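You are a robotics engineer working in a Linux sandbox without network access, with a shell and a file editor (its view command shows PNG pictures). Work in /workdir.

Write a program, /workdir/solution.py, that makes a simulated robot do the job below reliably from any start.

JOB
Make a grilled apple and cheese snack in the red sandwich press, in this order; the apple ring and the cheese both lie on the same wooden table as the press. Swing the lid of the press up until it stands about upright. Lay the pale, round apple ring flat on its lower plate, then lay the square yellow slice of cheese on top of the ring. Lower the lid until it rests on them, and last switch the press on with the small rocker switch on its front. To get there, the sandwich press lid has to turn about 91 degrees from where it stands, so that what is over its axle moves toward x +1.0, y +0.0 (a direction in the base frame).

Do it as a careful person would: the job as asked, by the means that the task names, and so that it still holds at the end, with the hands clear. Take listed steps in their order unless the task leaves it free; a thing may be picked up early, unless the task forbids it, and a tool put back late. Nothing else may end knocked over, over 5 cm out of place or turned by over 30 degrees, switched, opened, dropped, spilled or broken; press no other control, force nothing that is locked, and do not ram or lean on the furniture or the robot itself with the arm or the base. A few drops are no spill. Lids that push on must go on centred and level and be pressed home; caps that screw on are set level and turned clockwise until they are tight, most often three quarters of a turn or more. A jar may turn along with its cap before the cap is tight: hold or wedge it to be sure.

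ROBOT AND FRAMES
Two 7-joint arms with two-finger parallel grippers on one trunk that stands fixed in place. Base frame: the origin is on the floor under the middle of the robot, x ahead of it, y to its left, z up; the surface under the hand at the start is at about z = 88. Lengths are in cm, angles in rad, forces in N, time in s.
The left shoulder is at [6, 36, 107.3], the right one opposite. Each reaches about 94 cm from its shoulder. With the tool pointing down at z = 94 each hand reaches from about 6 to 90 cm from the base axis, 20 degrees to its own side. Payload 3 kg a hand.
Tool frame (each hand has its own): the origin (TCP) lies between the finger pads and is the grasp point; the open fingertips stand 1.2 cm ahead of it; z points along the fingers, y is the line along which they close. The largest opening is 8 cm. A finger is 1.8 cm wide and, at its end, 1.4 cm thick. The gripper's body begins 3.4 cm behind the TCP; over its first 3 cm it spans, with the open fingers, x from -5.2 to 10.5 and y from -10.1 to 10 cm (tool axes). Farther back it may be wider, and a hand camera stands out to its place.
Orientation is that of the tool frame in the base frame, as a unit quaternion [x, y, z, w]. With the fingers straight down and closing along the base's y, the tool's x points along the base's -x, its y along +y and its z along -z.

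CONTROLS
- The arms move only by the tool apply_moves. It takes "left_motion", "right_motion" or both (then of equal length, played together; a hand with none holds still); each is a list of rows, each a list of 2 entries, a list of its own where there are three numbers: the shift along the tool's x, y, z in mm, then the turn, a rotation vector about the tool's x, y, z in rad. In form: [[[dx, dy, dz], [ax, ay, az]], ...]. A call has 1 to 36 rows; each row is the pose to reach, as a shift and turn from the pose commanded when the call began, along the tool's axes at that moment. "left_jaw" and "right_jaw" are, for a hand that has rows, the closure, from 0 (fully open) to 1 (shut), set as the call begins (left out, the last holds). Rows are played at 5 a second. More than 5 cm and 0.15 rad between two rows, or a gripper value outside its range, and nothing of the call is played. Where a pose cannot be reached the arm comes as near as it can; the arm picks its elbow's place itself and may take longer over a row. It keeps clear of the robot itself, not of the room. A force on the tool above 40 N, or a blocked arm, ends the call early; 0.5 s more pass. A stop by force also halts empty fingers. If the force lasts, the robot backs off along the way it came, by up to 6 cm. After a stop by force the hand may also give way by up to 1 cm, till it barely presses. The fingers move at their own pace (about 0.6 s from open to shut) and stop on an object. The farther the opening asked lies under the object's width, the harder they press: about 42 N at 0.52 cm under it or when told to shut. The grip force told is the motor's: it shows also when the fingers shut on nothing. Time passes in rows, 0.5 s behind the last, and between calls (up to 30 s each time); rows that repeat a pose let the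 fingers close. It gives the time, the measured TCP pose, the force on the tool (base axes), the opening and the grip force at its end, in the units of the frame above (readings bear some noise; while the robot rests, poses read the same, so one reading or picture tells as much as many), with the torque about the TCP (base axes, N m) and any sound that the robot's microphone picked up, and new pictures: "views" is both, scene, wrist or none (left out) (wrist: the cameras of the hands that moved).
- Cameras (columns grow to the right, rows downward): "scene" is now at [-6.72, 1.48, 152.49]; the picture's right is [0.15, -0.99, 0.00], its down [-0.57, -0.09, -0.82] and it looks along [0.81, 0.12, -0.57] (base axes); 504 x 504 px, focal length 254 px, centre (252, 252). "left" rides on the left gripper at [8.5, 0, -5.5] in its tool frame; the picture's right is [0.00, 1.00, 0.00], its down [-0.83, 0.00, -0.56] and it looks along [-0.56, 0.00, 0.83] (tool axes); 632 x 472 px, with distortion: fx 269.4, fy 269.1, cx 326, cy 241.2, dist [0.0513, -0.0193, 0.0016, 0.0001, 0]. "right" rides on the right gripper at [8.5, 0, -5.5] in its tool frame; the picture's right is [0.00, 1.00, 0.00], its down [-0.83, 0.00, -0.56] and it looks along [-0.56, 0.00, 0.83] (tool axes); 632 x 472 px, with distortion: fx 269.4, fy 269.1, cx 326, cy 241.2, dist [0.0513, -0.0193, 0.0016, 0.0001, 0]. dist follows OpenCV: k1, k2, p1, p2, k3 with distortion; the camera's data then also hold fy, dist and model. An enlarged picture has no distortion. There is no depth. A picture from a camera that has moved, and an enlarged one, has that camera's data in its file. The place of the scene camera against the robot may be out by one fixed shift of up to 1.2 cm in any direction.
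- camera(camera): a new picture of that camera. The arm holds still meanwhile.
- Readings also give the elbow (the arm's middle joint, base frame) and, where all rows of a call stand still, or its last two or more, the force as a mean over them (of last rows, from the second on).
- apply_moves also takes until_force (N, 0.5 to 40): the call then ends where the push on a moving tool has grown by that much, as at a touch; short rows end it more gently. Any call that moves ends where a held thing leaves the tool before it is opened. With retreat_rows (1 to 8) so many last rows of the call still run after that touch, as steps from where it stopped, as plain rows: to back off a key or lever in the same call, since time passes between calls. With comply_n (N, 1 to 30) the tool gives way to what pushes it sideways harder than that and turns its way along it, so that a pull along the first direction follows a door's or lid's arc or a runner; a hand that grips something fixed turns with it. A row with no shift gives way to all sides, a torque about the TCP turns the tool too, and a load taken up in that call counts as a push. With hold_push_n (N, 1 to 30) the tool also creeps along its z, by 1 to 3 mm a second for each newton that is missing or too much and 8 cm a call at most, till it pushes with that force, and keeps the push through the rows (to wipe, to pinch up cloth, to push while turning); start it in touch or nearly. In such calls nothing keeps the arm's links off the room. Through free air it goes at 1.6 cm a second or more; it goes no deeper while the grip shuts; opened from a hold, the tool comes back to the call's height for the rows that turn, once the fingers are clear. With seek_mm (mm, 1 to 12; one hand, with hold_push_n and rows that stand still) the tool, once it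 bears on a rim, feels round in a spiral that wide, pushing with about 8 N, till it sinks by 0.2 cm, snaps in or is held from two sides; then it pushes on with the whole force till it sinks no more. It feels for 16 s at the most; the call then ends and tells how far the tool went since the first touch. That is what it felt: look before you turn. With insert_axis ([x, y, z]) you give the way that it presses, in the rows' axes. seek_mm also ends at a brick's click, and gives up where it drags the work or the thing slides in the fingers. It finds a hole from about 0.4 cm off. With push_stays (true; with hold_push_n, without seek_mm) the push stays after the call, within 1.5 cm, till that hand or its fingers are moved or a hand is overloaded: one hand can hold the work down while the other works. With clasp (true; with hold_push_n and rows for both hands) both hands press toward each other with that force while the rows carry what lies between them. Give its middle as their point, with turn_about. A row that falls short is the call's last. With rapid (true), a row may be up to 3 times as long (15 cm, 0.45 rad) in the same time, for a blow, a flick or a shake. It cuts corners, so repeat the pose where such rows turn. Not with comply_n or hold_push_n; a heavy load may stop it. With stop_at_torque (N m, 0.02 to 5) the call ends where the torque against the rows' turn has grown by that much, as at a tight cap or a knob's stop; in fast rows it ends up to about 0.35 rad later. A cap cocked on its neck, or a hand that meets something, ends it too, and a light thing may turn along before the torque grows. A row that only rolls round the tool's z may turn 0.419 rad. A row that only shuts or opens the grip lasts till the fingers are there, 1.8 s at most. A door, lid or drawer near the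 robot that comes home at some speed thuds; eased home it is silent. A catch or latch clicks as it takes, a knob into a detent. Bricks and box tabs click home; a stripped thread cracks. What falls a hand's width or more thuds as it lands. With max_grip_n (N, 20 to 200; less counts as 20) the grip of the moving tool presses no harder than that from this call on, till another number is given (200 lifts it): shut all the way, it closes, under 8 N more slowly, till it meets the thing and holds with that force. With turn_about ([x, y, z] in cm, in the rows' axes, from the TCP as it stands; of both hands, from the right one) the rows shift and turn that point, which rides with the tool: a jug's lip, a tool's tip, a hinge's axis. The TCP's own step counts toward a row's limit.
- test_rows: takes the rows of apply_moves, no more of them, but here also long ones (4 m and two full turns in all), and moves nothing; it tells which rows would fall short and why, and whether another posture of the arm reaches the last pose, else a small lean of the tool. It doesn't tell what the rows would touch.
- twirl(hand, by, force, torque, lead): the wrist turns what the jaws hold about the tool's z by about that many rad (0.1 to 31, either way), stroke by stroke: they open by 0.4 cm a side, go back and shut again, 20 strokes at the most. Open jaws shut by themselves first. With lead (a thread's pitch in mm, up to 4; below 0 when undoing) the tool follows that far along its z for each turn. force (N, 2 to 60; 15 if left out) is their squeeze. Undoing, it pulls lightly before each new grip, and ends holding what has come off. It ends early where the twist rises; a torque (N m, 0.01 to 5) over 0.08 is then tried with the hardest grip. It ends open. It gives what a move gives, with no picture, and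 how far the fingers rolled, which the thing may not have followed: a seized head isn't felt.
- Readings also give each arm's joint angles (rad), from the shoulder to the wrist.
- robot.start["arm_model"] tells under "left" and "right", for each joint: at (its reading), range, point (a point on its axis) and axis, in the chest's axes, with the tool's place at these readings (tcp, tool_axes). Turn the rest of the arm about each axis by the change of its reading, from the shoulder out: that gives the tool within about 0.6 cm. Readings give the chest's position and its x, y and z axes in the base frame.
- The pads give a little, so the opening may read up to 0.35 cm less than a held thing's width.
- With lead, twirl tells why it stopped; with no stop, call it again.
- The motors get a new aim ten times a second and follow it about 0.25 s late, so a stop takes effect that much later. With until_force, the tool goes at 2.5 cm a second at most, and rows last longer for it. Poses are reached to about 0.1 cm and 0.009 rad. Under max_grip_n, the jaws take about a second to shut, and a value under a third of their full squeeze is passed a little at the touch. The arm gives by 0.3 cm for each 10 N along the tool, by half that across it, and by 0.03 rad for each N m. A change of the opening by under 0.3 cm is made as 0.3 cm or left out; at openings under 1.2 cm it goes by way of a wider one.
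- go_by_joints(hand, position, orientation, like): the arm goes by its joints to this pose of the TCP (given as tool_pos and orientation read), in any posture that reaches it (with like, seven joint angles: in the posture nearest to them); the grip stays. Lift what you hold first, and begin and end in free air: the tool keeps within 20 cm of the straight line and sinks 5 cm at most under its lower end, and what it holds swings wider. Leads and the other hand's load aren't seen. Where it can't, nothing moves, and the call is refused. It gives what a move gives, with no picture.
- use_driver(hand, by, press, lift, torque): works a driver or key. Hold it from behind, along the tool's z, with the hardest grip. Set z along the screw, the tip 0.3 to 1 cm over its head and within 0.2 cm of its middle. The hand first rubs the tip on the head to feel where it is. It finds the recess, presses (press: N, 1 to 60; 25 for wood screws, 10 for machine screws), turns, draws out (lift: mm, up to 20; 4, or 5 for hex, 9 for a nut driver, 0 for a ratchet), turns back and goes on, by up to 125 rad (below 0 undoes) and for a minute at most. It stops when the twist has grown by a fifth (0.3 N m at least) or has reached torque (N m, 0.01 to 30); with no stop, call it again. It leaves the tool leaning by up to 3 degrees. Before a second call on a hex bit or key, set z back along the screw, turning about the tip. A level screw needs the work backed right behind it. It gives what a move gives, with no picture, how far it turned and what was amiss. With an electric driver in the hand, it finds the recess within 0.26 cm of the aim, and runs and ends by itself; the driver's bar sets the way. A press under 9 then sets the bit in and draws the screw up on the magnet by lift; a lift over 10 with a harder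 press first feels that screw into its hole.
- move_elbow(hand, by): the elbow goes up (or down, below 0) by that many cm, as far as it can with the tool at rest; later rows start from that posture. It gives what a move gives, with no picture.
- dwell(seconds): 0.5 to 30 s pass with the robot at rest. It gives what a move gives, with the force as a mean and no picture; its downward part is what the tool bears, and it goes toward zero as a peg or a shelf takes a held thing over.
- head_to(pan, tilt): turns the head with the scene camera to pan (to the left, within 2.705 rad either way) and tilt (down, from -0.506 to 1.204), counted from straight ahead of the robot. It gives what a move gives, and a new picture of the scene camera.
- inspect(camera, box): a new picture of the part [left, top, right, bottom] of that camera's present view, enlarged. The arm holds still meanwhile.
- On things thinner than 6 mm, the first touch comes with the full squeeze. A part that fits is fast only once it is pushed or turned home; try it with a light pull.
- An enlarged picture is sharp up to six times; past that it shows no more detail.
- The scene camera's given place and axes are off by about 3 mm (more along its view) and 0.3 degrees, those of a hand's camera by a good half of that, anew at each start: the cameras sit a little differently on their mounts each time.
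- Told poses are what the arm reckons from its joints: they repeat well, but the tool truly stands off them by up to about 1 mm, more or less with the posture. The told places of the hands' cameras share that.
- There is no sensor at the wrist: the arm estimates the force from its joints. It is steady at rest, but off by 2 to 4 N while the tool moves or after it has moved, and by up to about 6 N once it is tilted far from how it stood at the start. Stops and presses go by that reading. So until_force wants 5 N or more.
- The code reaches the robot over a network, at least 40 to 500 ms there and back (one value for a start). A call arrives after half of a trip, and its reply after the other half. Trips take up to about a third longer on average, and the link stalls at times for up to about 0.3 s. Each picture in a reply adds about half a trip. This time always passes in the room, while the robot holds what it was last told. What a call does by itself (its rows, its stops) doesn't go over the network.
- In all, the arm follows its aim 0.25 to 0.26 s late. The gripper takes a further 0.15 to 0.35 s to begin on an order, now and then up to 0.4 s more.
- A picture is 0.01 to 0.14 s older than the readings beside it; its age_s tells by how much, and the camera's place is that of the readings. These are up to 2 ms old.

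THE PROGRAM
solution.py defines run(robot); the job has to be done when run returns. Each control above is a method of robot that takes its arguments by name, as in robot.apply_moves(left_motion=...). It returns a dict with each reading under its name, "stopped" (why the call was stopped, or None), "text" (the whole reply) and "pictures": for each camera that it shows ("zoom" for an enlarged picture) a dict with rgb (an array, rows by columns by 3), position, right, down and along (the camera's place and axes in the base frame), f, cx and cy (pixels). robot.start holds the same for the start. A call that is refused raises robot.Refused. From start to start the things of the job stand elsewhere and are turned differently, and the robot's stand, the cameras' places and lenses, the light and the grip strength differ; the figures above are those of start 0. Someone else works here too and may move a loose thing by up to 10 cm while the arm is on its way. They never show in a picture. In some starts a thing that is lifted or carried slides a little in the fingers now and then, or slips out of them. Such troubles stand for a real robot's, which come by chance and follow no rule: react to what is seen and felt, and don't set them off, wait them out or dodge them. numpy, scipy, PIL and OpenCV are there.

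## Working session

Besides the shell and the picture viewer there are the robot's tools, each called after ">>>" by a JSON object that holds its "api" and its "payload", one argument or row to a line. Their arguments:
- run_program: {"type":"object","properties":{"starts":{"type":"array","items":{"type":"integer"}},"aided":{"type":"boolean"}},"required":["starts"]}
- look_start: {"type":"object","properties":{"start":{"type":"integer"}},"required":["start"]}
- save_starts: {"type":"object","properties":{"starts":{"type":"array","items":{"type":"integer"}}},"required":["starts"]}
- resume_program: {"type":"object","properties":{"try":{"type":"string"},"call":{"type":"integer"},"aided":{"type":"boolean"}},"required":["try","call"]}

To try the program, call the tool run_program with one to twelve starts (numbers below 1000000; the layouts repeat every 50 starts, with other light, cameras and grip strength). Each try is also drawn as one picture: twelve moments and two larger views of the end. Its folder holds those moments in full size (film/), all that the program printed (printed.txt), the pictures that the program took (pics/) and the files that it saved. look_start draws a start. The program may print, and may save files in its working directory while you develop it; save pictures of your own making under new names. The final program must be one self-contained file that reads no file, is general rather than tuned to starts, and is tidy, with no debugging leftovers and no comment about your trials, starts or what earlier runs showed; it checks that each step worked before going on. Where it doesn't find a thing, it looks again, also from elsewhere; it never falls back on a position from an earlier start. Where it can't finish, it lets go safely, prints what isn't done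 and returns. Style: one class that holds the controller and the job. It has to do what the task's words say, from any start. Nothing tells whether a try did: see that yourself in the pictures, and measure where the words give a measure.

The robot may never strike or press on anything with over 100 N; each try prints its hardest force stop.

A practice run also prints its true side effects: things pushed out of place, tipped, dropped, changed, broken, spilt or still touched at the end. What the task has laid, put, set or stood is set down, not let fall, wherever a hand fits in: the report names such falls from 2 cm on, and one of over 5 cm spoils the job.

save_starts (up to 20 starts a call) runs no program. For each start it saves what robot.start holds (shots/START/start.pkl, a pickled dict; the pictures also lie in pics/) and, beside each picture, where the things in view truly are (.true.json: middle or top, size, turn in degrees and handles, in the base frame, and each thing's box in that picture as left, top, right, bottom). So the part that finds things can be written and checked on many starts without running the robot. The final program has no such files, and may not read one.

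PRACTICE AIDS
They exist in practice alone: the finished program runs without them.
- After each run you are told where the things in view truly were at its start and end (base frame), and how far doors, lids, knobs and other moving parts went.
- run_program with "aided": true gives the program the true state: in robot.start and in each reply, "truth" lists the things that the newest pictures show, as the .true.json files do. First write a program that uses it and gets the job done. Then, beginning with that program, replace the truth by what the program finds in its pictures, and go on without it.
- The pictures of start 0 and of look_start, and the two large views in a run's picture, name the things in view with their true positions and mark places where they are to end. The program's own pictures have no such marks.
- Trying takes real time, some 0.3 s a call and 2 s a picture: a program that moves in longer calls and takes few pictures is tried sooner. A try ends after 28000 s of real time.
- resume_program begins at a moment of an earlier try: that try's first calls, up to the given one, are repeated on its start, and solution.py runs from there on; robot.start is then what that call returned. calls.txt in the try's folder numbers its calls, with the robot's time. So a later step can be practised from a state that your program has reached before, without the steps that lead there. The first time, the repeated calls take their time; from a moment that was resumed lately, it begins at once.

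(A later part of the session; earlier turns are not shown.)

```bash
cd /workdir; cat solution.py | sed -n 381,800p
```

```text
        foot, rotation = pose
        for reach, cell, gap, skew, scales in ((3.0, 0.2, 0.28, 5, [1]),
                                               (0.35, 0.05, 0.14, 1, np.linspace(0.91, 1.06, 6))):
            feet, tried = self.grid(foot, reach, cell).reshape(-1, 3), []
            for angle, scale in product(skew * np.arange(-3, 4) if name == "cheese" else [0], scales):
                turned = rotation @ self.turn("z", angle)
                contrast, _ = self.edge_contrast(picture, name, feet, turned, gap, scale)
                score = np.tanh(contrast / 0.25).mean(1)
                tried.append((score.max(), (contrast[score.argmax()] > 0.1).mean(), feet[score.argmax()], turned))
            _, share, foot, rotation = max(tried, key=lambda entry: entry[0])
        _, inner = self.edge_contrast(picture, name, foot[None], rotation, 0.4)
        cornered = name != "cheese" or self.yellow(picture, inner).mean() > 0.6
        return (foot, rotation) if share > 0.8 and cornered else None

    def fit_piece(self, pictures, name, centre):
        """From two close pictures, find a piece at any height and tilt: the best guesses breed."""
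        feet = np.concatenate([self.grid([*centre[:2], z], 30, 1.5) for z in TABLE + np.arange(0.5, 8, 2)])
        feet = feet[np.all([self.yellow(picture, self.colours(picture, feet)) for picture in pictures], 0)]
        if len(feet) == 0:
            return None
        random = np.random.default_rng(self.tries[name])
        feet = random.choice(feet, 400)
        turns = Rotation.from_euler("zyz", random.uniform(0, [360, 65, 360], (400, 3)), degrees=True).as_matrix()
        for gap, keep in zip(np.geomspace(1.2, 0.16, 40), np.geomspace(400, 12, 40).astype(int)):
            count, brood = len(feet), 4000 // len(feet)
            nudge = (random.normal(0, gap, (count, brood, 6)) * np.linspace(0, 1, brood)[:, None]).reshape(-1, 6)
            feet = feet.repeat(brood, 0) + nudge[:, :3]
            turns = Rotation.from_rotvec(nudge[:, 3:] / 2).as_matrix() @ turns.repeat(brood, 0)
            edges = [self.edge_contrast(picture, name, feet, turns, gap) for picture in pictures]
            contrast = np.array([step * self.yellow(p, inner) for p, (step, inner) in zip(pictures, edges)])
            possible = (turns[:, 2, 2] > 0.2) & (feet[:, 2] - 3.3 * np.hypot(*turns[:, :2, 2].T) > TABLE - 0.8)
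            score = np.tanh(contrast / 0.25).mean((0, 2)) * possible
            best = score.reshape(count, brood).argmax(1) + brood * np.arange(count)
            best = best[np.argsort(-score[best])[:keep]]
            feet, turns = feet[best], turns[best]
        return (feet[0], turns[0]) if (contrast[:, best[0]] > 0.1).mean() > 0.76 else None

    def spot_anywhere(self, pictures, name):
        """Where two cameras agree on a piece: on the ring in the press, on the plate or on the table."""
        places = [(self.on_press(PLATE), 12), (self.on_press([-30, -4, TABLE]), 42)]
        if name == "cheese" and self.stack is not None:
            places.insert(0, (self.stack, 9))
        for centre, radius in places:
            found = filter(None, (self.spot(picture, name, centre, radius) for picture in pictures))
            for one, other in combinations(found, 2):
                if np.linalg.norm(one[0] - other[0]) < 2.5:
                    return one
        return None

    def search(self, name):
        """Look from above for a piece that is hidden, leans, or lies against the other one."""
        for x, y in ((-32, 0), (-43, 0), (-30, -22), (-30, 22)):
            place = self.on_press([x, y, 112])
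            hand, pictures = "left" if place[1] > 0 else "right", []
            self.bring(hand, (place - [0, 10 * SIDE[hand], 0], self.pointing()))
            for side in (-10, 10):
                self.travel(hand, (place + [0, side * SIDE[hand], 0], self.pointing()), hold=2)
                pictures.append(self.look(hand))
            self.withdraw()
            found = self.fit_piece(pictures, name, place + [8, 0, 0])
            if found:
                return found
        raise RuntimeError(f"the {name} was not found")

    def find(self, pictures, name):
        """Every third try does not trust the view from afar."""
        self.tries[name] += 1
        return (self.tries[name] % 3 and self.spot_anywhere(pictures, name)) or self.search(name)

    def other_food(self, pictures, grid, centre):
        """Which points of a grid are covered by food, leaving out the piece at the centre."""
        votes = sum(self.yellow(picture, self.colours(picture, grid + 0.7 * UP)) for picture in pictures)
        return (votes >= 2) & (np.linalg.norm((grid - centre)[..., :2], axis=-1) > 4.5)

    def obstacles(self, pictures, name, centre):
        """The top points of what stands around a piece: the press, crockery and the other piece."""
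        ground = TABLE if centre[2] < PLATE[2] - 0.5 else PLATE[2]
        grid = self.grid([*centre[:2], ground], 16, 0.5)
        beside = np.linalg.norm((grid - centre)[..., :2], axis=-1) > 4.5
        thickness = next(FOOD[other][0] for other in FOOD if other != name)
        top, footing = np.where(self.other_food(pictures, grid, centre), ground + thickness, 0), None
        for height in np.arange(0.75, 14, 0.5):
            layer = grid + height * UP
            pale, bare = 0, False
            for picture in pictures:
                colours = self.colours(picture, layer)
                r, g, b = np.moveaxis(colours, -1, 0)
                saturation = (r - b) / np.maximum(r, 1) / self.wood[picture["camera"]][1]
                pale = pale + ((saturation < 0.7) & (r > 110))
                bare = bare | ((saturation > 0.85) & (r > 60) & (g > 0.6 * r)) | self.yellow(picture, colours)
            solid = (pale >= 2) & ~bare & beside
            if footing is None:
                footing = cv2.dilate(solid.astype(np.uint8), np.ones((11, 11), np.uint8)) > 0
            press = self.press_distance(layer.reshape(-1, 3), self.press).min(0).reshape(top.shape) < 0
            top[solid & footing | press] = ground + height + 0.25
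        return np.c_[grid[top > 0][:, :2], top[top > 0]]

    def grasp(self, piece, angle, offset):
        """Fingers down on two sides of a piece, their tips as low as what it lies on allows."""
        (foot, rotation), lean, facing = piece, self.lean(piece), self.pointing(yaw=angle)
        floors = [level for level in LEVELS if level < foot[2] + 0.3 - 2 * lean]
        height = max(TABLE, *floors, foot[2] - 0.3 - lean ** 2) + GRASP_HEIGHT
        return self.at_height((foot + 0.3 * rotation[:, 2] + offset * facing[:, 0], facing), height)

    def choose_grasp(self, piece, square, obstacles):
        """The hand's yaw and offset that close along a level line with the most room, and that room."""
        if square:
            edges = [np.degrees(np.arctan2(-x, y)) for x, y, _ in (*piece[1].T[:2], *-piece[1].T[:2])]
            options = [(edge + skew, offset, 0.06 * abs(skew) + (0.35 + self.lean(piece)) * abs(offset))
                       for edge, skew, offset in product(edges, (0, -7, 7, -13, 13), (0, -1, 1, -1.8, 1.8))]
        else:
            options = [(angle, 0, 0) for angle in range(-120, 121, 10)]
        rated = []
        for angle, offset, cost in options:
            place, facing = self.grasp(piece, angle, offset)
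            room = self.box_distance((obstacles - place) @ facing, HAND[:, :1], HAND[:, 1:]).min(initial=1.5)
            cost += 0.004 * abs(angle) + 4 * abs(piece[1][:, 2] @ facing[:, 1])
            rated.append((abs(angle) <= 120, room - cost, angle, offset, room))
        return max(rated)[2:]

    # ------------------------------------------------------------------- the lid

    def handle_pose(self, hand, lid):
        """The fingers across the handle bar, with the camera outward, at this angle of the lid."""
        bar = HINGE + self.turn("y", lid) @ (BAR - HINGE + [0, 5.5 * SIDE[hand], 0])
        facing = self.pointing(np.interp(lid, [40, 100], [55, 30]), self.press[2], 90 * SIDE[hand])
        return self.backed((self.on_press(bar), facing), -0.2)

    def swing_lid(self, goal):
        """Take the handle loosely, so that it can turn in the fingers; lead it to the goal, or else back."""
        hand = "left" if self.press[1] > -1 else "right"
        self.bring(hand, self.backed(self.handle_pose(hand, self.press[3]), 11), width=4.2)
        if not self.fit_press([self.look(hand)], self.press):
            return
        start = np.clip(self.press[3], 0, LID_UPRIGHT)
        grasp = self.handle_pose(hand, start)
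        self.travel(hand, self.backed(grasp, 4))
        reached = self.move(hand, grasp, step=0.5, until_force=10, touching=True)
        if reached and 1.6 < self.set_width(hand, 0.0, max_grip_n=20) < 2.8:
            self.set_width(hand, 2.65)
            last = goal if goal > start else goal + 6
            eased = start + (last - start) * (1 - np.cos(np.linspace(0, np.pi, 36))) / 2
            arc = [self.handle_pose(hand, lid) for lid in eased]
            if not self.move(hand, *arc, touching=True):
                passed = np.argmin([np.linalg.norm(p - self.aim[hand][0]) for p, _ in arc])
                self.move(hand, *arc[passed::-1], step=1, touching=True)
            elif goal < start:
                self.move(hand, self.handle_pose(hand, goal - 2.3), step=0.25, width=3.6, touching=True)
        self.set_width(hand, 4.4)
        self.travel(hand, self.backed(self.aim[hand], 11), step=2)

    def open_lid(self):
        self.swing_lid(LID_UPRIGHT)
        self.survey()
        return self.press[3] > 85

    def close_lid(self):
        self.swing_lid(LID_ON_FOOD)
        self.survey()
        return abs(self.press[3] - LID_ON_FOOD) < 2

    # ------------------------------------------------------------------ the food

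    def holding(self, hand):
        return self.set_width(hand, 0.0, max_grip_n=20) > 4.8

    def slide_clear(self, hand, piece, obstacles):
        """Set the shut fingertips on a piece that is hemmed in, and draw it into the open."""
        ways = [self.turn("z", angle) @ [5.0, 0, 0] for angle in range(0, 360, 15)]
        edge = self.press[0] - (48 if piece[0][2] < PLATE[2] - 0.5 else 17)
        way = max((way for way in ways if (piece[0] + way)[0] > edge), default=ways[0],
                  key=lambda way: sum(np.linalg.norm((obstacles - piece[0] - k * way)[:, :2], axis=1).min(initial=9)
                                      for k in (0.5, 1)))
        angle, _, _ = self.choose_grasp((piece[0] + UP, np.eye(3)), False, obstacles)
        touch = piece[0] + 1.2 * UP, self.pointing(yaw=angle)
        self.travel(hand, self.at_height(self.aim[hand], touch[0][2] + 11), step=2)
        self.travel(hand, self.raised(touch, 11), width=0.3, hold=3)
        if self.move(hand, self.raised(touch, 2 + 4 * self.lean(piece)), step=1, hold=2, until_force=8):
            self.move(hand, touch, step=0.15, until_force=5)
            p, r = self.aim[hand]
            self.move(hand, (p + way, r), step=0.4, hold_push_n=5)
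        self.travel(hand, self.raised(self.aim[hand], 9), step=2)

    def pick(self, hand, name, pictures, piece):
        """Take a piece by its edges, looking again on the way down. Gives its pose in the tool frame."""
        *choice, _ = self.choose_grasp(piece, name == "cheese", self.obstacles(pictures, name, piece[0]))
        self.bring(hand, self.raised(self.grasp(piece, *choice), 11))
        for height in (3.0, 0.0):
            picture = self.look(hand)
            seen = self.trace(picture, name, piece)
            if not seen or np.linalg.norm(seen[0] - piece[0]) > 1 + height:
                return None
            piece = seen
            if height:
                obstacles = self.obstacles(pictures + [picture], name, piece[0])
                *choice, room = self.choose_grasp(piece, name == "cheese", obstacles)
                self.travel(hand, self.raised(self.grasp(piece, *choice), 11))
            grasp = self.grasp(piece, *choice)
            if room > -0.1:
                self.move(hand, self.raised(grasp, height), step=1 if height else 0.4, hold=2, until_force=8)
            if self.aim[hand][0][2] > grasp[0][2] + height + 0.6:
                self.slide_clear(hand, piece, obstacles)
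                return None
        p, r = self.measured(hand)
        if self.holding(hand):
            return (piece[0] - p) @ r, r.T @ piece[1]
        self.set_width(hand, 8.0)
        return None

    def lowering(self, hand, held, goal):
        """The hand's poses that tip a held piece over its lowest edge until it lies flat at the goal."""
        facing, lean = self.pointing(yaw=self.press[2] - CORNER_FIRST * SIDE[hand]), self.lean(held)
        downhill = facing @ held[1][:, 2] * [1, 1, 0] / max(lean, 0.01)
        arc = [goal - facing @ held[0] + 3.3 * ((1 - np.cos(tilt)) * downhill + np.sin(tilt) * UP)
               for tilt in np.linspace(0, np.arcsin(lean), 1 + int(6 * lean))[::-1]]
        return [self.at_height((p, facing), max(p[2] + 0.05, goal[2] + 1.3)) for p in arc]

    def put(self, hand, held, goal):
        """Carry the held piece over the goal and set it down there, or else on what is under it."""
        poses = self.lowering(hand, held, goal)
        over = self.raised(poses[0], 2.0)
        for _ in range(3):
            arrived = self.move(hand, self.at_height(self.aim[hand], over[0][2]), over, step=2, hold=2)
            kept = self.holding(hand)
            if arrived or not kept:
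                break
        if kept:
            if not arrived:
                poses = [self.at_height(self.aim[hand], TABLE + GRASP_HEIGHT)]
            if not self.move(hand, *poses, step=0.4, hold=2, until_force=6 + 14 * self.lean(held)):
                self.move(hand, poses[-1], step=0.2, hold=2, until_force=6)
        self.set_width(hand, 8.0)
        self.travel(hand, self.raised(self.aim[hand], 9), step=2, hold=2)

    def lay(self, name, pictures, piece, goal, tolerance):
        """Move a piece to the goal. Gives where it is then seen to lie, if that is near enough."""
        hand = min(SIDE, key=lambda h: max(np.linalg.norm(p[:2] - SHOULDER[h]) for p in (piece[0], goal)))
        held = self.pick(hand, name, pictures, piece)
        if held is None:
            return None
        self.put(hand, held, goal)
        seen = self.trace(self.look(hand), name, (goal, self.turn("z", self.press[2] + CORNER_FIRST)))
        return seen[0] if seen and np.linalg.norm(seen[0] - goal) < tolerance else None

    def lay_ring(self):
        """On the middle of the plate, or beside the cheese if that is in the way."""
        pictures, self.stack = self.survey(), None
        ring, plate = self.find(pictures, "apple ring"), self.grid(self.on_press(PLATE), 9.5, 0.5)
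        covered = plate[self.other_food(pictures, plate, ring[0])]
        goal = min((self.on_press(PLATE + [0, y, 0]) for y in (0, 3, -3, 6, -6, 9, -9)),
                   key=lambda place: (np.linalg.norm(covered - place, axis=1) < 6).sum() // 20)
        foot = self.lay("apple ring", pictures, ring, goal, 1.8)
        if foot is not None:
            self.stack = foot + FOOD["apple ring"][0] * UP
        return foot is not None

    def ring_astray(self, pictures):
        ring = self.spot_anywhere(pictures, "apple ring")
        return self.stack is None or bool(ring and np.linalg.norm((ring[0] - self.stack)[:2]) > 1.5)

    def lay_cheese(self):
        pictures = self.survey()
        if self.ring_astray(pictures):
            self.lay_ring()
            return False
        foot = self.lay("cheese", pictures, self.find(pictures, "cheese"), self.stack, 1.2)
        return foot is not None and not self.ring_astray(self.survey())

    # ---------------------------------------------------------------- the switch

    def lamp_lit(self, hand):
        self.bring(hand, (self.on_press([-40, LAMP[1], 102]), self.pointing(yaw=self.press[2])))
        picture = self.look(hand)
        self.fit_press([picture], self.press)
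        y, z = np.meshgrid(np.arange(-2, 2.01, 0.1), np.arange(-0.5, 0.51, 0.1))
        white = self.colours(picture, self.on_press(LAMP + np.stack([0 * y, y, z], -1))).min(-1)
        return white[:, 12:29].max() > np.median(white, axis=1).max() + 55

    def switch_on(self):
        """With one fingertip, from under the handle, press the rocker's lower half till it clicks."""
        def tip(ahead, down=0.0):
            return (self.on_press(ROCKER + [ahead - 1.13, -4.36, 1.45 - down]),
                    self.pointing(32, self.press[2] - 8, 160))

        self.bring("left", self.backed(tip(-1), 10))
        self.fit_press([self.look("left")], self.press)
        if self.move("left", self.backed(tip(-1), 10), tip(-1), step=1, hold=1, until_force=8):
            force = 0.0
            for depth in np.arange(0.1, 2.0, 0.15):
                pushed = self.move("left", tip(depth, 0.03 * min(force, 14)), step=0.3, hold=1, touching=True)
                force = -self.state["left_contact_force"][0]
                if not pushed or force > 27 or "click" in self.state["text"]:
                    break
        self.travel("left", tip(-1), self.backed(tip(-1), 10), step=1.5)
        return self.lamp_lit("left")

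    # ------------------------------------------------------------------- the job

    def get_ready(self):
        self.find_press()
        for hand in SIDE:
            self.park(hand)
        self.survey()
        return True

    def persist(self, step, attempts):
        """Repeat a step until it has seen that it worked."""
        for _ in range(attempts):
            try:
                self.withdraw()
                if step():
                    return True
            except (RuntimeError, self.robot.Refused) as trouble:
                print(f"Trouble: {trouble}.")
        return False

    def cook(self):
        steps = [("find the press", self.get_ready, 2), ("open the lid", self.open_lid, 4),
                 ("lay the apple ring on the plate", self.lay_ring, 10),
                 ("lay the cheese on the ring", self.lay_cheese, 10),
                 ("lower the lid", self.close_lid, 4), ("switch the press on", self.switch_on, 3)]
        while steps and self.persist(*steps[0][1:]):
            steps.pop(0)
        undone = [step[0] for step in steps]
        if not self.persist(self.withdraw, 2):
            undone.append("take the hands away")
        print(f"Not done: {'; '.join(undone)}." if undone else "The snack is in the press and the press is on.")


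def run(robot):
    Cook(robot).cook()
```

>>> {"api": "run_program", "payload": {
  "starts": [35,36,37,38,39,40,41,42,43,44,45,46]
}}

```text
start 35: the program ran to its end; ended at 271 s after 108 calls; force stops 0; side effects: none; picture: runs/027_start35/film.png
truly, at the start (base frame, cm): sandwich press lid middle [65.3, -5.0, 97.3], turned to -0.0 degrees (shut 0.0, open 100.0); apple ring middle [36.5, -18.5, 88.3], turned 47.0 degrees; raclette cheese middle [48.3, -10.7, 88.4], turned 156.0 degrees; sandwich press switch middle [53.9, -16.0, 90.8], turned to -7.0 degrees (shut -7.0, open 7.0); nut mill crank middle [61.6, -47.0, 102.5], turned to 0.0 degrees (shut 0.0, open 360.0)
truly, at the end (base frame, cm): sandwich press lid middle [65.4, -5.0, 98.1], turned to 3.1 degrees (shut 0.0, open 100.0); sandwich press switch middle [53.9, -16.0, 90.7], turned to 7.0 degrees (shut -7.0, open 7.0); white egg middle [32.0, -28.0, 94.2], turned -91.0 degrees; white egg middle [39.0, -28.0, 94.2], turned -91.0 degrees; chilled dough ball middle [35.1, 36.9, 89.6], turned -91.0 degrees; nut mill crank middle [61.6, -47.0, 102.5], turned to 0.0 degrees (shut 0.0, open 360.0); chilled dough ball middle [40.6, 36.9, 89.6], turned -91.0 degrees; chilled dough ball middle [35.1, 42.7, 89.6], turned -91.0 degrees; egg cup middle [32.0, -28.0, 90.2], turned -90.0 degrees; chilled dough ball middle [40.6, 42.7, 89.6], turned -91.0 degrees; baking bowl middle [40.0, -47.0, 91.0], turned 144.0 degrees; egg cup middle [39.0, -28.0, 90.2], turned -90.0 degrees; chilled dough ball middle [35.1, 48.5, 89.6], turned -91.0 degrees; dough tray middle [38.0, 43.0, 89.0], turned -90.0 degrees; chilled dough ball middle [40.6, 48.5, 89.6], turned -91.0 degrees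; wafer iron dial middle [54.8, 34.5, 92.2], turned to 0.0 degrees (shut 0.0, open 60.0)
truly, parts that move: sandwich press lid turns from 0 (shut) to 100 (open) degrees: -0 at the start, -0 to 100 on the way, 3.1 at the end; sandwich press switch turns from -7 (shut) to 7 (open) degrees: -7 at the start, -7 to 7 on the way, 7 at the end; nut mill crank turns from 0 (shut) to 360 (open) degrees: 0 at the start, 0 to 0 on the way, 0 at the end; wafer iron dial turns from 0 (shut) to 60 (open) degrees: 0 at the start, 0 to 0 on the way, 0 at the end; top tin drawer slides from 0 (shut) to 410 (open) mm: 0 at the start, 0 to 0 on the way, 0 at the end; middle tin drawer slides from 0 (shut) to 410 (open) mm: 0 at the start, 0 to 0 on the way, 0 at the end
The snack is in the press and the press is on.

start 36: the program ran to its end; ended at 228 s after 92 calls; force stops 0; side effects: none; picture: runs/027_start36/film.png
truly, at the start (base frame, cm): sandwich press lid middle [65.3, 0.0, 97.3], turned to -0.0 degrees (shut 0.0, open 100.0); apple ring middle [35.9, -0.8, 88.3], turned -143.0 degrees; raclette cheese middle [46.9, -6.2, 88.4], turned -1.0 degrees; sandwich press switch middle [53.9, -11.0, 90.8], turned to -7.0 degrees (shut -7.0, open 7.0)
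truly, at the end (base frame, cm): sandwich press lid middle [65.4, 0.0, 98.1], turned to 3.2 degrees (shut 0.0, open 100.0); sandwich press switch middle [53.9, -11.0, 90.7], turned to 7.0 degrees (shut -7.0, open 7.0); white egg middle [32.0, -23.0, 94.2], turned -91.0 degrees; white egg middle [39.0, -23.0, 94.2], turned -91.0 degrees; nut mill crank middle [61.6, -42.0, 102.5], turned to 0.0 degrees (shut 0.0, open 360.0); baking bowl middle [40.0, -42.0, 91.0], turned 144.0 degrees; chilled dough ball middle [35.1, 41.9, 89.6], turned -91.0 degrees; chilled dough ball middle [40.6, 41.9, 89.6], turned -91.0 degrees; chilled dough ball middle [35.1, 47.7, 89.6], turned -91.0 degrees; egg cup middle [32.0, -23.0, 90.2], turned -90.0 degrees; chilled dough ball middle [40.6, 47.7, 89.6], turned -91.0 degrees; egg cup middle [39.0, -23.0, 90.2], turned -90.0 degrees; wafer iron dial middle [54.8, 39.5, 92.2], turned to 0.0 degrees (shut 0.0, open 60.0); dough tray middle [38.0, 48.0, 89.0], turned -90.0 degrees; chilled dough ball middle [35.1, 53.5, 89.6], turned -91.0 degrees; chilled dough ball middle [40.6, 53.5, 89.6], turned -91.0 degrees
truly, parts that move: sandwich press lid turns from 0 (shut) to 100 (open) degrees: -0 at the start, -0 to 100 on the way, 3.2 at the end; sandwich press switch turns from -7 (shut) to 7 (open) degrees: -7 at the start, -7 to 7 on the way, 7 at the end; wafer iron dial turns from 0 (shut) to 60 (open) degrees: 0 at the start, 0 to 0 on the way, 0 at the end; nut mill crank turns from 0 (shut) to 360 (open) degrees: 0 at the start, 0 to 0 on the way, 0 at the end; top tin drawer slides from 0 (shut) to 410 (open) mm: 0 at the start, 0 to 0 on the way, 0 at the end; middle tin drawer slides from 0 (shut) to 410 (open) mm: 0 at the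 start, 0 to 0 on the way, 0 at the end
The snack is in the press and the press is on.

start 37: the program ran to its end; ended at 895 s after 371 calls; force stops 0; side effects: egg cup tipped; baking egg broken; egg cup was pushed out of place; picture: runs/027_start37/film.png
truly, at the start (base frame, cm): sandwich press lid middle [70.3, 5.0, 97.3], turned to -0.0 degrees (shut 0.0, open 100.0); apple ring middle [49.1, 7.7, 88.3], turned -24.0 degrees; raclette cheese middle [34.4, 5.2, 88.4], turned 162.0 degrees; sandwich press switch middle [58.9, -6.0, 90.8], turned to -7.0 degrees (shut -7.0, open 7.0)
truly, at the end (base frame, cm): sandwich press lid middle [70.4, 5.0, 98.1], turned to 3.2 degrees (shut 0.0, open 100.0); sandwich press switch middle [58.9, -6.0, 90.8], turned to -7.0 degrees (shut -7.0, open 7.0); white egg middle [37.0, -18.0, 94.2], turned -91.0 degrees; baking bowl middle [45.0, -37.1, 91.0], turned 143.0 degrees; chilled dough ball middle [40.1, 46.9, 89.6], turned -91.0 degrees; nut mill crank middle [66.6, -37.0, 102.5], turned to 0.0 degrees (shut 0.0, open 360.0); chilled dough ball middle [45.6, 46.9, 89.6], turned -91.0 degrees; wafer plate middle [42.1, 23.9, 89.2], turned -90.0 degrees; egg cup middle [45.1, -22.0, 90.0], turned -164.0 degrees; chilled dough ball middle [40.1, 52.7, 89.6], turned -91.0 degrees; egg cup middle [37.0, -18.0, 90.2], turned -90.0 degrees
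truly, parts that move: sandwich press lid turns from 0 (shut) to 100 (open) degrees: -0 at the start, -0 to 100 on the way, 3.2 at the end; sandwich press switch turns from -7 (shut) to 7 (open) degrees: -7 at the start, -7 to -7 on the way, -7 at the end; nut mill crank turns from 0 (shut) to 360 (open) degrees: 0 at the start, 0 to 0 on the way, 0 at the end; wafer iron dial turns from 0 (shut) to 60 (open) degrees: 0 at the start, 0 to 0 on the way, 0 at the end; top tin drawer slides from 0 (shut) to 410 (open) mm: 0 at the start, 0 to 0 on the way, 0 at the end; wafer iron lid turns from 0 (shut) to 100 (open) degrees: -0 at the start, -0 to -0 on the way, -0 at the end; middle tin drawer slides from 0 (shut) to 410 (open) mm: 0 at the start, 0 to 0 on the way, 0 at the end
Trouble: the left hand did not get through (stopped in row 3 (left hand): the arm was blocked (forearm on something outside); the commanded pose is now the measured one).
Trouble: the left hand did not get through (stopped in row 2 (left hand): the arm was blocked; the commanded pose is now the measured one).
Trouble: the left hand did not get through (stopped in row 2 (left hand): the arm was blocked; the commanded pose is now the measured one).
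Not done: switch the press on.

start 38: the program ran to its end; ended at 269 s after 109 calls; force stops 0; side effects: none; picture: runs/027_start38/film.png
truly, at the start (base frame, cm): sandwich press lid middle [70.3, 0.0, 97.3], turned to -0.0 degrees (shut 0.0, open 100.0); apple ring middle [46.1, -8.2, 88.3], turned 80.0 degrees; raclette cheese middle [33.9, -10.4, 88.4], turned -96.0 degrees
truly, at the end (base frame, cm): sandwich press lid middle [70.4, 0.0, 98.1], turned to 3.2 degrees (shut 0.0, open 100.0); sandwich press switch middle [58.9, -11.0, 90.7], turned to 7.0 degrees (shut -7.0, open 7.0); white egg middle [37.0, -23.0, 94.2], turned -91.0 degrees; white egg middle [44.0, -23.0, 94.2], turned -91.0 degrees; chilled dough ball middle [40.1, 41.9, 89.6], turned -91.0 degrees; baking bowl middle [45.0, -42.0, 91.0], turned 144.0 degrees; chilled dough ball middle [45.6, 41.9, 89.6], turned -91.0 degrees; chilled dough ball middle [40.1, 47.7, 89.6], turned -91.0 degrees; egg cup middle [37.0, -23.0, 90.2], turned -90.0 degrees; nut mill crank middle [66.6, -42.0, 102.5], turned to 0.0 degrees (shut 0.0, open 360.0); chilled dough ball middle [45.6, 47.7, 89.6], turned -91.0 degrees; egg cup middle [44.0, -23.0, 90.2], turned -90.0 degrees; dough tray middle [43.0, 48.0, 89.0], turned -90.0 degrees; chilled dough ball middle [40.1, 53.5, 89.6], turned -91.0 degrees
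truly, parts that move: sandwich press lid turns from 0 (shut) to 100 (open) degrees: -0 at the start, -0 to 100 on the way, 3.2 at the end; nut mill crank turns from 0 (shut) to 360 (open) degrees: 0 at the start, 0 to 0 on the way, 0 at the end; sandwich press switch turns from -7 (shut) to 7 (open) degrees: -7 at the start, -7 to 7 on the way, 7 at the end; wafer iron dial turns from 0 (shut) to 60 (open) degrees: 0 at the start, 0 to 0 on the way, 0 at the end; top tin drawer slides from 0 (shut) to 410 (open) mm: 0 at the start, 0 to 0 on the way, 0 at the end; wafer iron lid turns from 0 (shut) to 100 (open) degrees: -0 at the start, -0 to -0 on the way, -0 at the end; middle tin drawer slides from 0 (shut) to 410 (open) mm: 0 at the start, 0 to 0 on the way, 0 at the end
The snack is in the press and the press is on.

start 39: the program ran to its end; ended at 235 s after 91 calls; force stops 0; side effects: none; picture: runs/027_start39/film.png
truly, at the start (base frame, cm): sandwich press lid middle [65.3, -5.0, 97.3], turned to -0.0 degrees (shut 0.0, open 100.0); apple ring middle [49.8, -17.6, 88.3], turned 1.0 degrees; raclette cheese middle [39.5, -4.7, 88.4], turned -42.0 degrees; sandwich press switch middle [53.9, -16.0, 90.8], turned to -7.0 degrees (shut -7.0, open 7.0)
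truly, at the end (base frame, cm): sandwich press lid middle [65.4, -5.0, 98.1], turned to 3.3 degrees (shut 0.0, open 100.0); sandwich press switch middle [53.9, -16.0, 90.7], turned to 7.0 degrees (shut -7.0, open 7.0); white egg middle [32.0, -28.0, 94.2], turned -91.0 degrees; white egg middle [39.0, -28.0, 94.2], turned -91.0 degrees; chilled dough ball middle [35.1, 36.9, 89.6], turned -91.0 degrees; nut mill crank middle [61.6, -47.0, 102.5], turned to 0.0 degrees (shut 0.0, open 360.0); chilled dough ball middle [40.6, 36.9, 89.6], turned -91.0 degrees; chilled dough ball middle [35.1, 42.7, 89.6], turned -91.0 degrees; egg cup middle [32.0, -28.0, 90.2], turned -90.0 degrees; chilled dough ball middle [40.6, 42.7, 89.6], turned -91.0 degrees; baking bowl middle [40.0, -47.0, 91.0], turned 144.0 degrees; egg cup middle [39.0, -28.0, 90.2], turned -90.0 degrees; chilled dough ball middle [35.1, 48.5, 89.6], turned -91.0 degrees; dough tray middle [38.0, 43.0, 89.0], turned -90.0 degrees; chilled dough ball middle [40.6, 48.5, 89.6], turned -91.0 degrees; wafer iron dial middle [54.8, 34.5, 92.2], turned to 0.0 degrees (shut 0.0, open 60.0)
truly, parts that move: sandwich press lid turns from 0 (shut) to 100 (open) degrees: -0 at the start, -0 to 100 on the way, 3.3 at the end; sandwich press switch turns from -7 (shut) to 7 (open) degrees: -7 at the start, -7 to 7 on the way, 7 at the end; wafer iron dial turns from 0 (shut) to 60 (open) degrees: 0 at the start, 0 to 0 on the way, 0 at the end; nut mill crank turns from 0 (shut) to 360 (open) degrees: 0 at the start, 0 to 0 on the way, 0 at the end; top tin drawer slides from 0 (shut) to 410 (open) mm: 0 at the start, 0 to 0 on the way, 0 at the end; middle tin drawer slides from 0 (shut) to 410 (open) mm: 0 at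 the start, 0 to 0 on the way, 0 at the end
The snack is in the press and the press is on.

start 40: the program ran to its end; ended at 198 s after 92 calls; force stops 0; side effects: none; picture: runs/027_start40/film.png
truly, at the start (base frame, cm): sandwich press lid middle [65.3, 5.0, 97.3], turned to -0.0 degrees (shut 0.0, open 100.0); apple ring middle [31.2, 4.6, 88.3], turned 173.0 degrees; raclette cheese middle [47.2, -2.7, 88.4], turned 165.0 degrees; sandwich press switch middle [53.9, -6.0, 90.8], turned to -7.0 degrees (shut -7.0, open 7.0); nut mill crank middle [61.6, -37.0, 102.5], turned to 0.0 degrees (shut 0.0, open 360.0); white egg middle [39.0, -18.0, 94.2], turned -91.0 degrees
truly, at the end (base frame, cm): sandwich press lid middle [65.5, 5.0, 98.0], turned to 3.1 degrees (shut 0.0, open 100.0); sandwich press switch middle [53.9, -6.0, 90.7], turned to 7.0 degrees (shut -7.0, open 7.0); nut mill crank middle [61.6, -37.0, 102.5], turned to 0.0 degrees (shut 0.0, open 360.0); baking bowl middle [40.0, -37.0, 91.0], turned 144.0 degrees; white egg middle [32.0, -18.0, 94.2], turned -91.0 degrees; white egg middle [39.0, -18.0, 94.2], turned -91.0 degrees; chilled dough ball middle [35.1, 46.9, 89.6], turned -91.0 degrees; chilled dough ball middle [40.6, 46.9, 89.6], turned -91.0 degrees; wafer plate middle [37.0, 23.0, 89.2], turned -90.0 degrees; chilled dough ball middle [35.1, 52.7, 89.6], turned -91.0 degrees; wafer iron dial middle [54.8, 44.5, 92.2], turned to 0.0 degrees (shut 0.0, open 60.0); chilled dough ball middle [40.6, 52.7, 89.6], turned -91.0 degrees; egg cup middle [32.0, -18.0, 90.2], turned -90.0 degrees; egg cup middle [39.0, -18.0, 90.2], turned -90.0 degrees; dough tray middle [38.0, 53.0, 89.0], turned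 -90.0 degrees
truly, parts that move: sandwich press lid turns from 0 (shut) to 100 (open) degrees: -0 at the start, -0 to 100 on the way, 3.1 at the end; sandwich press switch turns from -7 (shut) to 7 (open) degrees: -7 at the start, -7 to 7 on the way, 7 at the end; nut mill crank turns from 0 (shut) to 360 (open) degrees: 0 at the start, 0 to 0 on the way, 0 at the end; wafer iron dial turns from 0 (shut) to 60 (open) degrees: 0 at the start, 0 to 0 on the way, 0 at the end; top tin drawer slides from 0 (shut) to 410 (open) mm: 0 at the start, 0 to 0 on the way, 0 at the end; middle tin drawer slides from 0 (shut) to 410 (open) mm: 0 at the start, 0 to 0 on the way, 0 at the end
The snack is in the press and the press is on.

start 41: the program ran to its end; ended at 310 s after 114 calls; force stops 0; side effects: none; picture: runs/027_start41/film.png
truly, at the start (base frame, cm): sandwich press lid middle [65.3, 0.0, 97.3], turned to -0.0 degrees (shut 0.0, open 100.0); apple ring middle [38.6, -8.7, 88.3], turned -33.0 degrees; raclette cheese middle [45.3, 2.9, 88.4], turned -14.0 degrees; sandwich press switch middle [53.9, -11.0, 90.8], turned to -7.0 degrees (shut -7.0, open 7.0)
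truly, at the end (base frame, cm): sandwich press lid middle [65.4, 0.0, 98.1], turned to 3.1 degrees (shut 0.0, open 100.0); sandwich press switch middle [53.9, -11.0, 90.7], turned to 7.0 degrees (shut -7.0, open 7.0); white egg middle [32.0, -23.0, 94.2], turned -91.0 degrees; white egg middle [39.0, -23.0, 94.2], turned -91.0 degrees; nut mill crank middle [61.6, -42.0, 102.5], turned to 0.0 degrees (shut 0.0, open 360.0); baking bowl middle [40.0, -42.0, 91.0], turned 144.0 degrees; chilled dough ball middle [35.1, 41.9, 89.6], turned -91.0 degrees; chilled dough ball middle [40.6, 41.9, 89.6], turned -91.0 degrees; chilled dough ball middle [35.1, 47.7, 89.6], turned -91.0 degrees; egg cup middle [32.0, -23.0, 90.2], turned -90.0 degrees; egg cup middle [39.0, -23.0, 90.2], turned -90.0 degrees; chilled dough ball middle [40.6, 47.7, 89.6], turned -91.0 degrees; wafer iron dial middle [54.8, 39.5, 92.2], turned to 0.0 degrees (shut 0.0, open 60.0); dough tray middle [38.0, 48.0, 89.0], turned -90.0 degrees; chilled dough ball middle [35.1, 53.5, 89.6], turned -91.0 degrees; chilled dough ball middle [40.6, 53.5, 89.6], turned -91.0 degrees
truly, parts that move: sandwich press lid turns from 0 (shut) to 100 (open) degrees: -0 at the start, -0 to 100 on the way, 3.1 at the end; sandwich press switch turns from -7 (shut) to 7 (open) degrees: -7 at the start, -7 to 7 on the way, 7 at the end; wafer iron dial turns from 0 (shut) to 60 (open) degrees: 0 at the start, 0 to 0 on the way, 0 at the end; nut mill crank turns from 0 (shut) to 360 (open) degrees: 0 at the start, 0 to 0 on the way, 0 at the end; top tin drawer slides from 0 (shut) to 410 (open) mm: 0 at the start, 0 to 0 on the way, 0 at the end; middle tin drawer slides from 0 (shut) to 410 (open) mm: 0 at the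 start, 0 to 0 on the way, 0 at the end
The snack is in the press and the press is on.

start 42: the program ran to its end; ended at 278 s after 110 calls; force stops 0; side effects: none; picture: runs/027_start42/film.png
truly, at the start (base frame, cm): sandwich press lid middle [65.3, 0.0, 97.3], turned to -0.0 degrees (shut 0.0, open 100.0); apple ring middle [49.3, -5.5, 88.3], turned -5.0 degrees; raclette cheese middle [36.9, -0.3, 88.4], turned -141.0 degrees; sandwich press switch middle [53.9, -11.0, 90.8], turned to -7.0 degrees (shut -7.0, open 7.0)
truly, at the end (base frame, cm): sandwich press lid middle [65.5, 0.0, 98.1], turned to 3.1 degrees (shut 0.0, open 100.0); sandwich press switch middle [54.0, -11.0, 90.7], turned to 7.0 degrees (shut -7.0, open 7.0); white egg middle [32.0, -23.0, 94.2], turned -91.0 degrees; white egg middle [39.0, -23.0, 94.2], turned -91.0 degrees; nut mill crank middle [61.6, -42.0, 102.5], turned to 0.0 degrees (shut 0.0, open 360.0); baking bowl middle [40.0, -42.0, 91.0], turned 144.0 degrees; chilled dough ball middle [35.1, 41.9, 89.6], turned -91.0 degrees; chilled dough ball middle [40.6, 41.9, 89.6], turned -91.0 degrees; chilled dough ball middle [35.1, 47.7, 89.6], turned -91.0 degrees; egg cup middle [32.0, -23.0, 90.2], turned -90.0 degrees; chilled dough ball middle [40.6, 47.7, 89.6], turned -91.0 degrees; egg cup middle [39.0, -23.0, 90.2], turned -90.0 degrees; wafer iron dial middle [54.8, 39.5, 92.2], turned to 0.0 degrees (shut 0.0, open 60.0); dough tray middle [38.0, 48.0, 89.0], turned -90.0 degrees; chilled dough ball middle [35.1, 53.5, 89.6], turned -91.0 degrees; chilled dough ball middle [40.6, 53.5, 89.6], turned -91.0 degrees
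truly, parts that move: sandwich press lid turns from 0 (shut) to 100 (open) degrees: -0 at the start, -0 to 100 on the way, 3.1 at the end; sandwich press switch turns from -7 (shut) to 7 (open) degrees: -7 at the start, -7 to 7 on the way, 7 at the end; wafer iron dial turns from 0 (shut) to 60 (open) degrees: 0 at the start, 0 to 0 on the way, 0 at the end; nut mill crank turns from 0 (shut) to 360 (open) degrees: 0 at the start, 0 to 0 on the way, 0 at the end; top tin drawer slides from 0 (shut) to 410 (open) mm: 0 at the start, 0 to 0 on the way, 0 at the end; middle tin drawer slides from 0 (shut) to 410 (open) mm: 0 at the start, 0 to 0 on the way, 0 at the end; wafer iron lid turns from 0 (shut) to 100 (open) degrees: -0 at the start, -0 to -0 on the way, -0 at the end
The snack is in the press and the press is on.

start 43: the program ran to its end; ended at 239 s after 109 calls; force stops 0; side effects: none; picture: runs/027_start43/film.png
truly, at the start (base frame, cm): sandwich press lid middle [60.3, 5.0, 97.3], turned to -0.0 degrees (shut 0.0, open 100.0); apple ring middle [43.0, -19.8, 88.3], turned 169.0 degrees; raclette cheese middle [43.6, -0.8, 88.4], turned 126.0 degrees; sandwich press switch middle [48.9, -6.0, 90.8], turned to -7.0 degrees (shut -7.0, open 7.0); nut mill crank middle [56.6, -37.0, 102.5], turned to 0.0 degrees (shut 0.0, open 360.0)
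truly, at the end (base frame, cm): sandwich press lid middle [60.4, 5.0, 98.1], turned to 3.1 degrees (shut 0.0, open 100.0); sandwich press switch middle [48.9, -6.0, 90.7], turned to 7.0 degrees (shut -7.0, open 7.0); nut mill crank middle [56.6, -37.0, 102.5], turned to 0.0 degrees (shut 0.0, open 360.0); baking bowl middle [35.0, -37.0, 91.0], turned 144.0 degrees; white egg middle [34.0, -18.0, 94.2], turned -91.0 degrees; white egg middle [27.0, -18.0, 94.2], turned -91.0 degrees; chilled dough ball middle [35.6, 46.9, 89.6], turned -91.0 degrees; wafer iron dial middle [49.8, 44.5, 92.2], turned to 0.0 degrees (shut 0.0, open 60.0); chilled dough ball middle [30.1, 46.9, 89.6], turned -91.0 degrees; wafer plate middle [32.0, 23.0, 89.2], turned -90.0 degrees; chilled dough ball middle [35.6, 52.7, 89.6], turned -91.0 degrees; chilled dough ball middle [30.1, 52.7, 89.6], turned -91.0 degrees; egg cup middle [34.0, -18.0, 90.2], turned -90.0 degrees; wafer iron lid middle [62.1, 49.0, 98.5], turned to -0.0 degrees (shut 0.0, open 100.0); egg cup middle [27.0, -18.0, 90.2], turned -90.0 degrees
truly, parts that move: sandwich press lid turns from 0 (shut) to 100 (open) degrees: -0 at the start, -0 to 100 on the way, 3.1 at the end; sandwich press switch turns from -7 (shut) to 7 (open) degrees: -7 at the start, -7 to 7 on the way, 7 at the end; nut mill crank turns from 0 (shut) to 360 (open) degrees: 0 at the start, 0 to 0 on the way, 0 at the end; wafer iron dial turns from 0 (shut) to 60 (open) degrees: 0 at the start, 0 to 0 on the way, 0 at the end; wafer iron lid turns from 0 (shut) to 100 (open) degrees: -0 at the start, -0 to -0 on the way, -0 at the end; top tin drawer slides from 0 (shut) to 410 (open) mm: 0 at the start, 0 to 0 on the way, 0 at the end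; middle tin drawer slides from 0 (shut) to 410 (open) mm: 0 at the start, 0 to 0 on the way, 0 at the end
The snack is in the press and the press is on.

start 44: the program ran to its end; ended at 256 s after 115 calls; force stops 0; side effects: none; picture: runs/027_start44/film.png
truly, at the start (base frame, cm): sandwich press lid middle [60.3, 5.0, 97.3], turned to -0.0 degrees (shut 0.0, open 100.0); apple ring middle [39.2, -6.5, 88.3], turned -117.0 degrees; raclette cheese middle [25.7, 5.4, 88.4], turned -138.0 degrees; sandwich press switch middle [48.9, -6.0, 90.8], turned to -7.0 degrees (shut -7.0, open 7.0)
truly, at the end (base frame, cm): sandwich press lid middle [61.2, 4.9, 98.0], turned to 3.1 degrees (shut 0.0, open 100.0); sandwich press switch middle [50.3, -6.7, 90.7], turned to 7.0 degrees (shut -7.0, open 7.0); nut mill crank middle [56.6, -37.0, 102.5], turned to 0.0 degrees (shut 0.0, open 360.0); baking bowl middle [35.0, -37.0, 91.0], turned 144.0 degrees; white egg middle [34.0, -18.0, 94.2], turned -91.0 degrees; white egg middle [27.0, -18.0, 94.2], turned -91.0 degrees; wafer iron dial middle [49.8, 44.5, 92.2], turned to 0.0 degrees (shut 0.0, open 60.0); chilled dough ball middle [35.6, 46.9, 89.6], turned -91.0 degrees; chilled dough ball middle [30.1, 46.9, 89.6], turned -91.0 degrees; wafer plate middle [32.0, 23.0, 89.2], turned -90.0 degrees; chilled dough ball middle [35.6, 52.7, 89.6], turned -91.0 degrees; chilled dough ball middle [30.1, 52.7, 89.6], turned -91.0 degrees; wafer iron lid middle [62.1, 49.0, 98.5], turned to -0.0 degrees (shut 0.0, open 100.0); egg cup middle [34.0, -18.0, 90.2], turned -90.0 degrees; egg cup middle [27.0, -18.0, 90.2], turned -90.0 degrees; dough tray middle [33.0, 53.0, 89.0],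 turned -90.0 degrees
truly, parts that move: sandwich press lid turns from 0 (shut) to 100 (open) degrees: -0 at the start, -0 to 100 on the way, 3.1 at the end; sandwich press switch turns from -7 (shut) to 7 (open) degrees: -7 at the start, -7 to 7 on the way, 7 at the end; wafer iron dial turns from 0 (shut) to 60 (open) degrees: 0 at the start, 0 to 0 on the way, 0 at the end; wafer iron lid turns from 0 (shut) to 100 (open) degrees: -0 at the start, -0 to -0 on the way, -0 at the end; nut mill crank turns from 0 (shut) to 360 (open) degrees: 0 at the start, 0 to 0 on the way, 0 at the end; top tin drawer slides from 0 (shut) to 410 (open) mm: 0 at the start, 0 to 0 on the way, 0 at the end; middle tin drawer slides from 0 (shut) to 410 (open) mm: 0 at the start, 0 to 0 on the way, 0 at the end
Trouble: the left hand did not get through (stopped in row 3 (left hand): the arm was blocked; the commanded pose is now the measured one).
The snack is in the press and the press is on.

start 45: the program ran to its end; ended at 212 s after 89 calls; force stops 0; side effects: none; picture: runs/027_start45/film.png
truly, at the start (base frame, cm): sandwich press lid middle [65.3, 5.0, 97.3], turned to -0.0 degrees (shut 0.0, open 100.0); apple ring middle [49.1, -3.8, 88.3], turned -164.0 degrees; raclette cheese middle [38.8, 3.5, 88.4], turned 111.0 degrees; sandwich press switch middle [53.9, -6.0, 90.8], turned to -7.0 degrees (shut -7.0, open 7.0)
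truly, at the end (base frame, cm): sandwich press lid middle [65.4, 5.0, 98.0], turned to 3.1 degrees (shut 0.0, open 100.0); sandwich press switch middle [53.9, -6.0, 90.7], turned to 7.0 degrees (shut -7.0, open 7.0); nut mill crank middle [61.6, -37.0, 102.5], turned to 0.0 degrees (shut 0.0, open 360.0); baking bowl middle [40.0, -37.0, 91.0], turned 144.0 degrees; white egg middle [32.0, -18.0, 94.2], turned -91.0 degrees; white egg middle [39.0, -18.0, 94.2], turned -91.0 degrees; chilled dough ball middle [35.1, 46.9, 89.6], turned -91.0 degrees; chilled dough ball middle [40.6, 46.9, 89.6], turned -91.0 degrees; wafer plate middle [37.0, 23.0, 89.2], turned -90.0 degrees; chilled dough ball middle [35.1, 52.7, 89.6], turned -91.0 degrees; wafer iron dial middle [54.8, 44.5, 92.2], turned to 0.0 degrees (shut 0.0, open 60.0); egg cup middle [32.0, -18.0, 90.2], turned -90.0 degrees; chilled dough ball middle [40.6, 52.7, 89.6], turned -91.0 degrees; egg cup middle [39.0, -18.0, 90.2], turned -90.0 degrees
truly, parts that move: sandwich press lid turns from 0 (shut) to 100 (open) degrees: -0 at the start, -0 to 100 on the way, 3.1 at the end; sandwich press switch turns from -7 (shut) to 7 (open) degrees: -7 at the start, -7 to 7 on the way, 7 at the end; wafer iron dial turns from 0 (shut) to 60 (open) degrees: 0 at the start, 0 to 0 on the way, 0 at the end; nut mill crank turns from 0 (shut) to 360 (open) degrees: 0 at the start, 0 to 0 on the way, 0 at the end; top tin drawer slides from 0 (shut) to 410 (open) mm: 0 at the start, 0 to 0 on the way, 0 at the end; middle tin drawer slides from 0 (shut) to 410 (open) mm: 0 at the start, 0 to 0 on the way, 0 at the end
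The snack is in the press and the press is on.

start 46: the program ran to its end; ended at 212 s after 92 calls; force stops 0; side effects: none; picture: runs/027_start46/film.png
truly, at the start (base frame, cm): sandwich press lid middle [65.3, 0.0, 97.3], turned to -0.0 degrees (shut 0.0, open 100.0); apple ring middle [46.3, 2.8, 88.3], turned 140.0 degrees; raclette cheese middle [32.2, -3.5, 88.4], turned 48.0 degrees; sandwich press switch middle [53.9, -11.0, 90.8], turned to -7.0 degrees (shut -7.0, open 7.0)
truly, at the end (base frame, cm): sandwich press lid middle [65.4, 0.0, 98.1], turned to 3.2 degrees (shut 0.0, open 100.0); sandwich press switch middle [53.9, -11.0, 90.7], turned to 7.0 degrees (shut -7.0, open 7.0); white egg middle [32.0, -23.0, 94.2], turned -91.0 degrees; white egg middle [39.0, -23.0, 94.2], turned -91.0 degrees; nut mill crank middle [61.6, -42.0, 102.5], turned to 0.0 degrees (shut 0.0, open 360.0); baking bowl middle [40.0, -42.0, 91.0], turned 144.0 degrees; chilled dough ball middle [35.1, 41.9, 89.6], turned -91.0 degrees; chilled dough ball middle [40.6, 41.9, 89.6], turned -91.0 degrees; chilled dough ball middle [35.1, 47.7, 89.6], turned -91.0 degrees; chilled dough ball middle [40.6, 47.7, 89.6], turned -91.0 degrees; egg cup middle [32.0, -23.0, 90.2], turned -90.0 degrees; egg cup middle [39.0, -23.0, 90.2], turned -90.0 degrees; wafer iron dial middle [54.8, 39.5, 92.2], turned to 0.0 degrees (shut 0.0, open 60.0); dough tray middle [38.0, 48.0, 89.0], turned -90.0 degrees; chilled dough ball middle [35.1, 53.5, 89.6], turned -91.0 degrees; chilled dough ball middle [40.6, 53.5, 89.6], turned -91.0 degrees
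truly, parts that move: sandwich press lid turns from 0 (shut) to 100 (open) degrees: -0 at the start, -0 to 100 on the way, 3.2 at the end; sandwich press switch turns from -7 (shut) to 7 (open) degrees: -7 at the start, -7 to 7 on the way, 7 at the end; wafer iron dial turns from 0 (shut) to 60 (open) degrees: 0 at the start, 0 to 0 on the way, 0 at the end; nut mill crank turns from 0 (shut) to 360 (open) degrees: 0 at the start, 0 to 0 on the way, 0 at the end; top tin drawer slides from 0 (shut) to 410 (open) mm: 0 at the start, 0 to 0 on the way, 0 at the end; middle tin drawer slides from 0 (shut) to 410 (open) mm: 0 at the start, 0 to 0 on the way, 0 at the end
The snack is in the press and the press is on.
```

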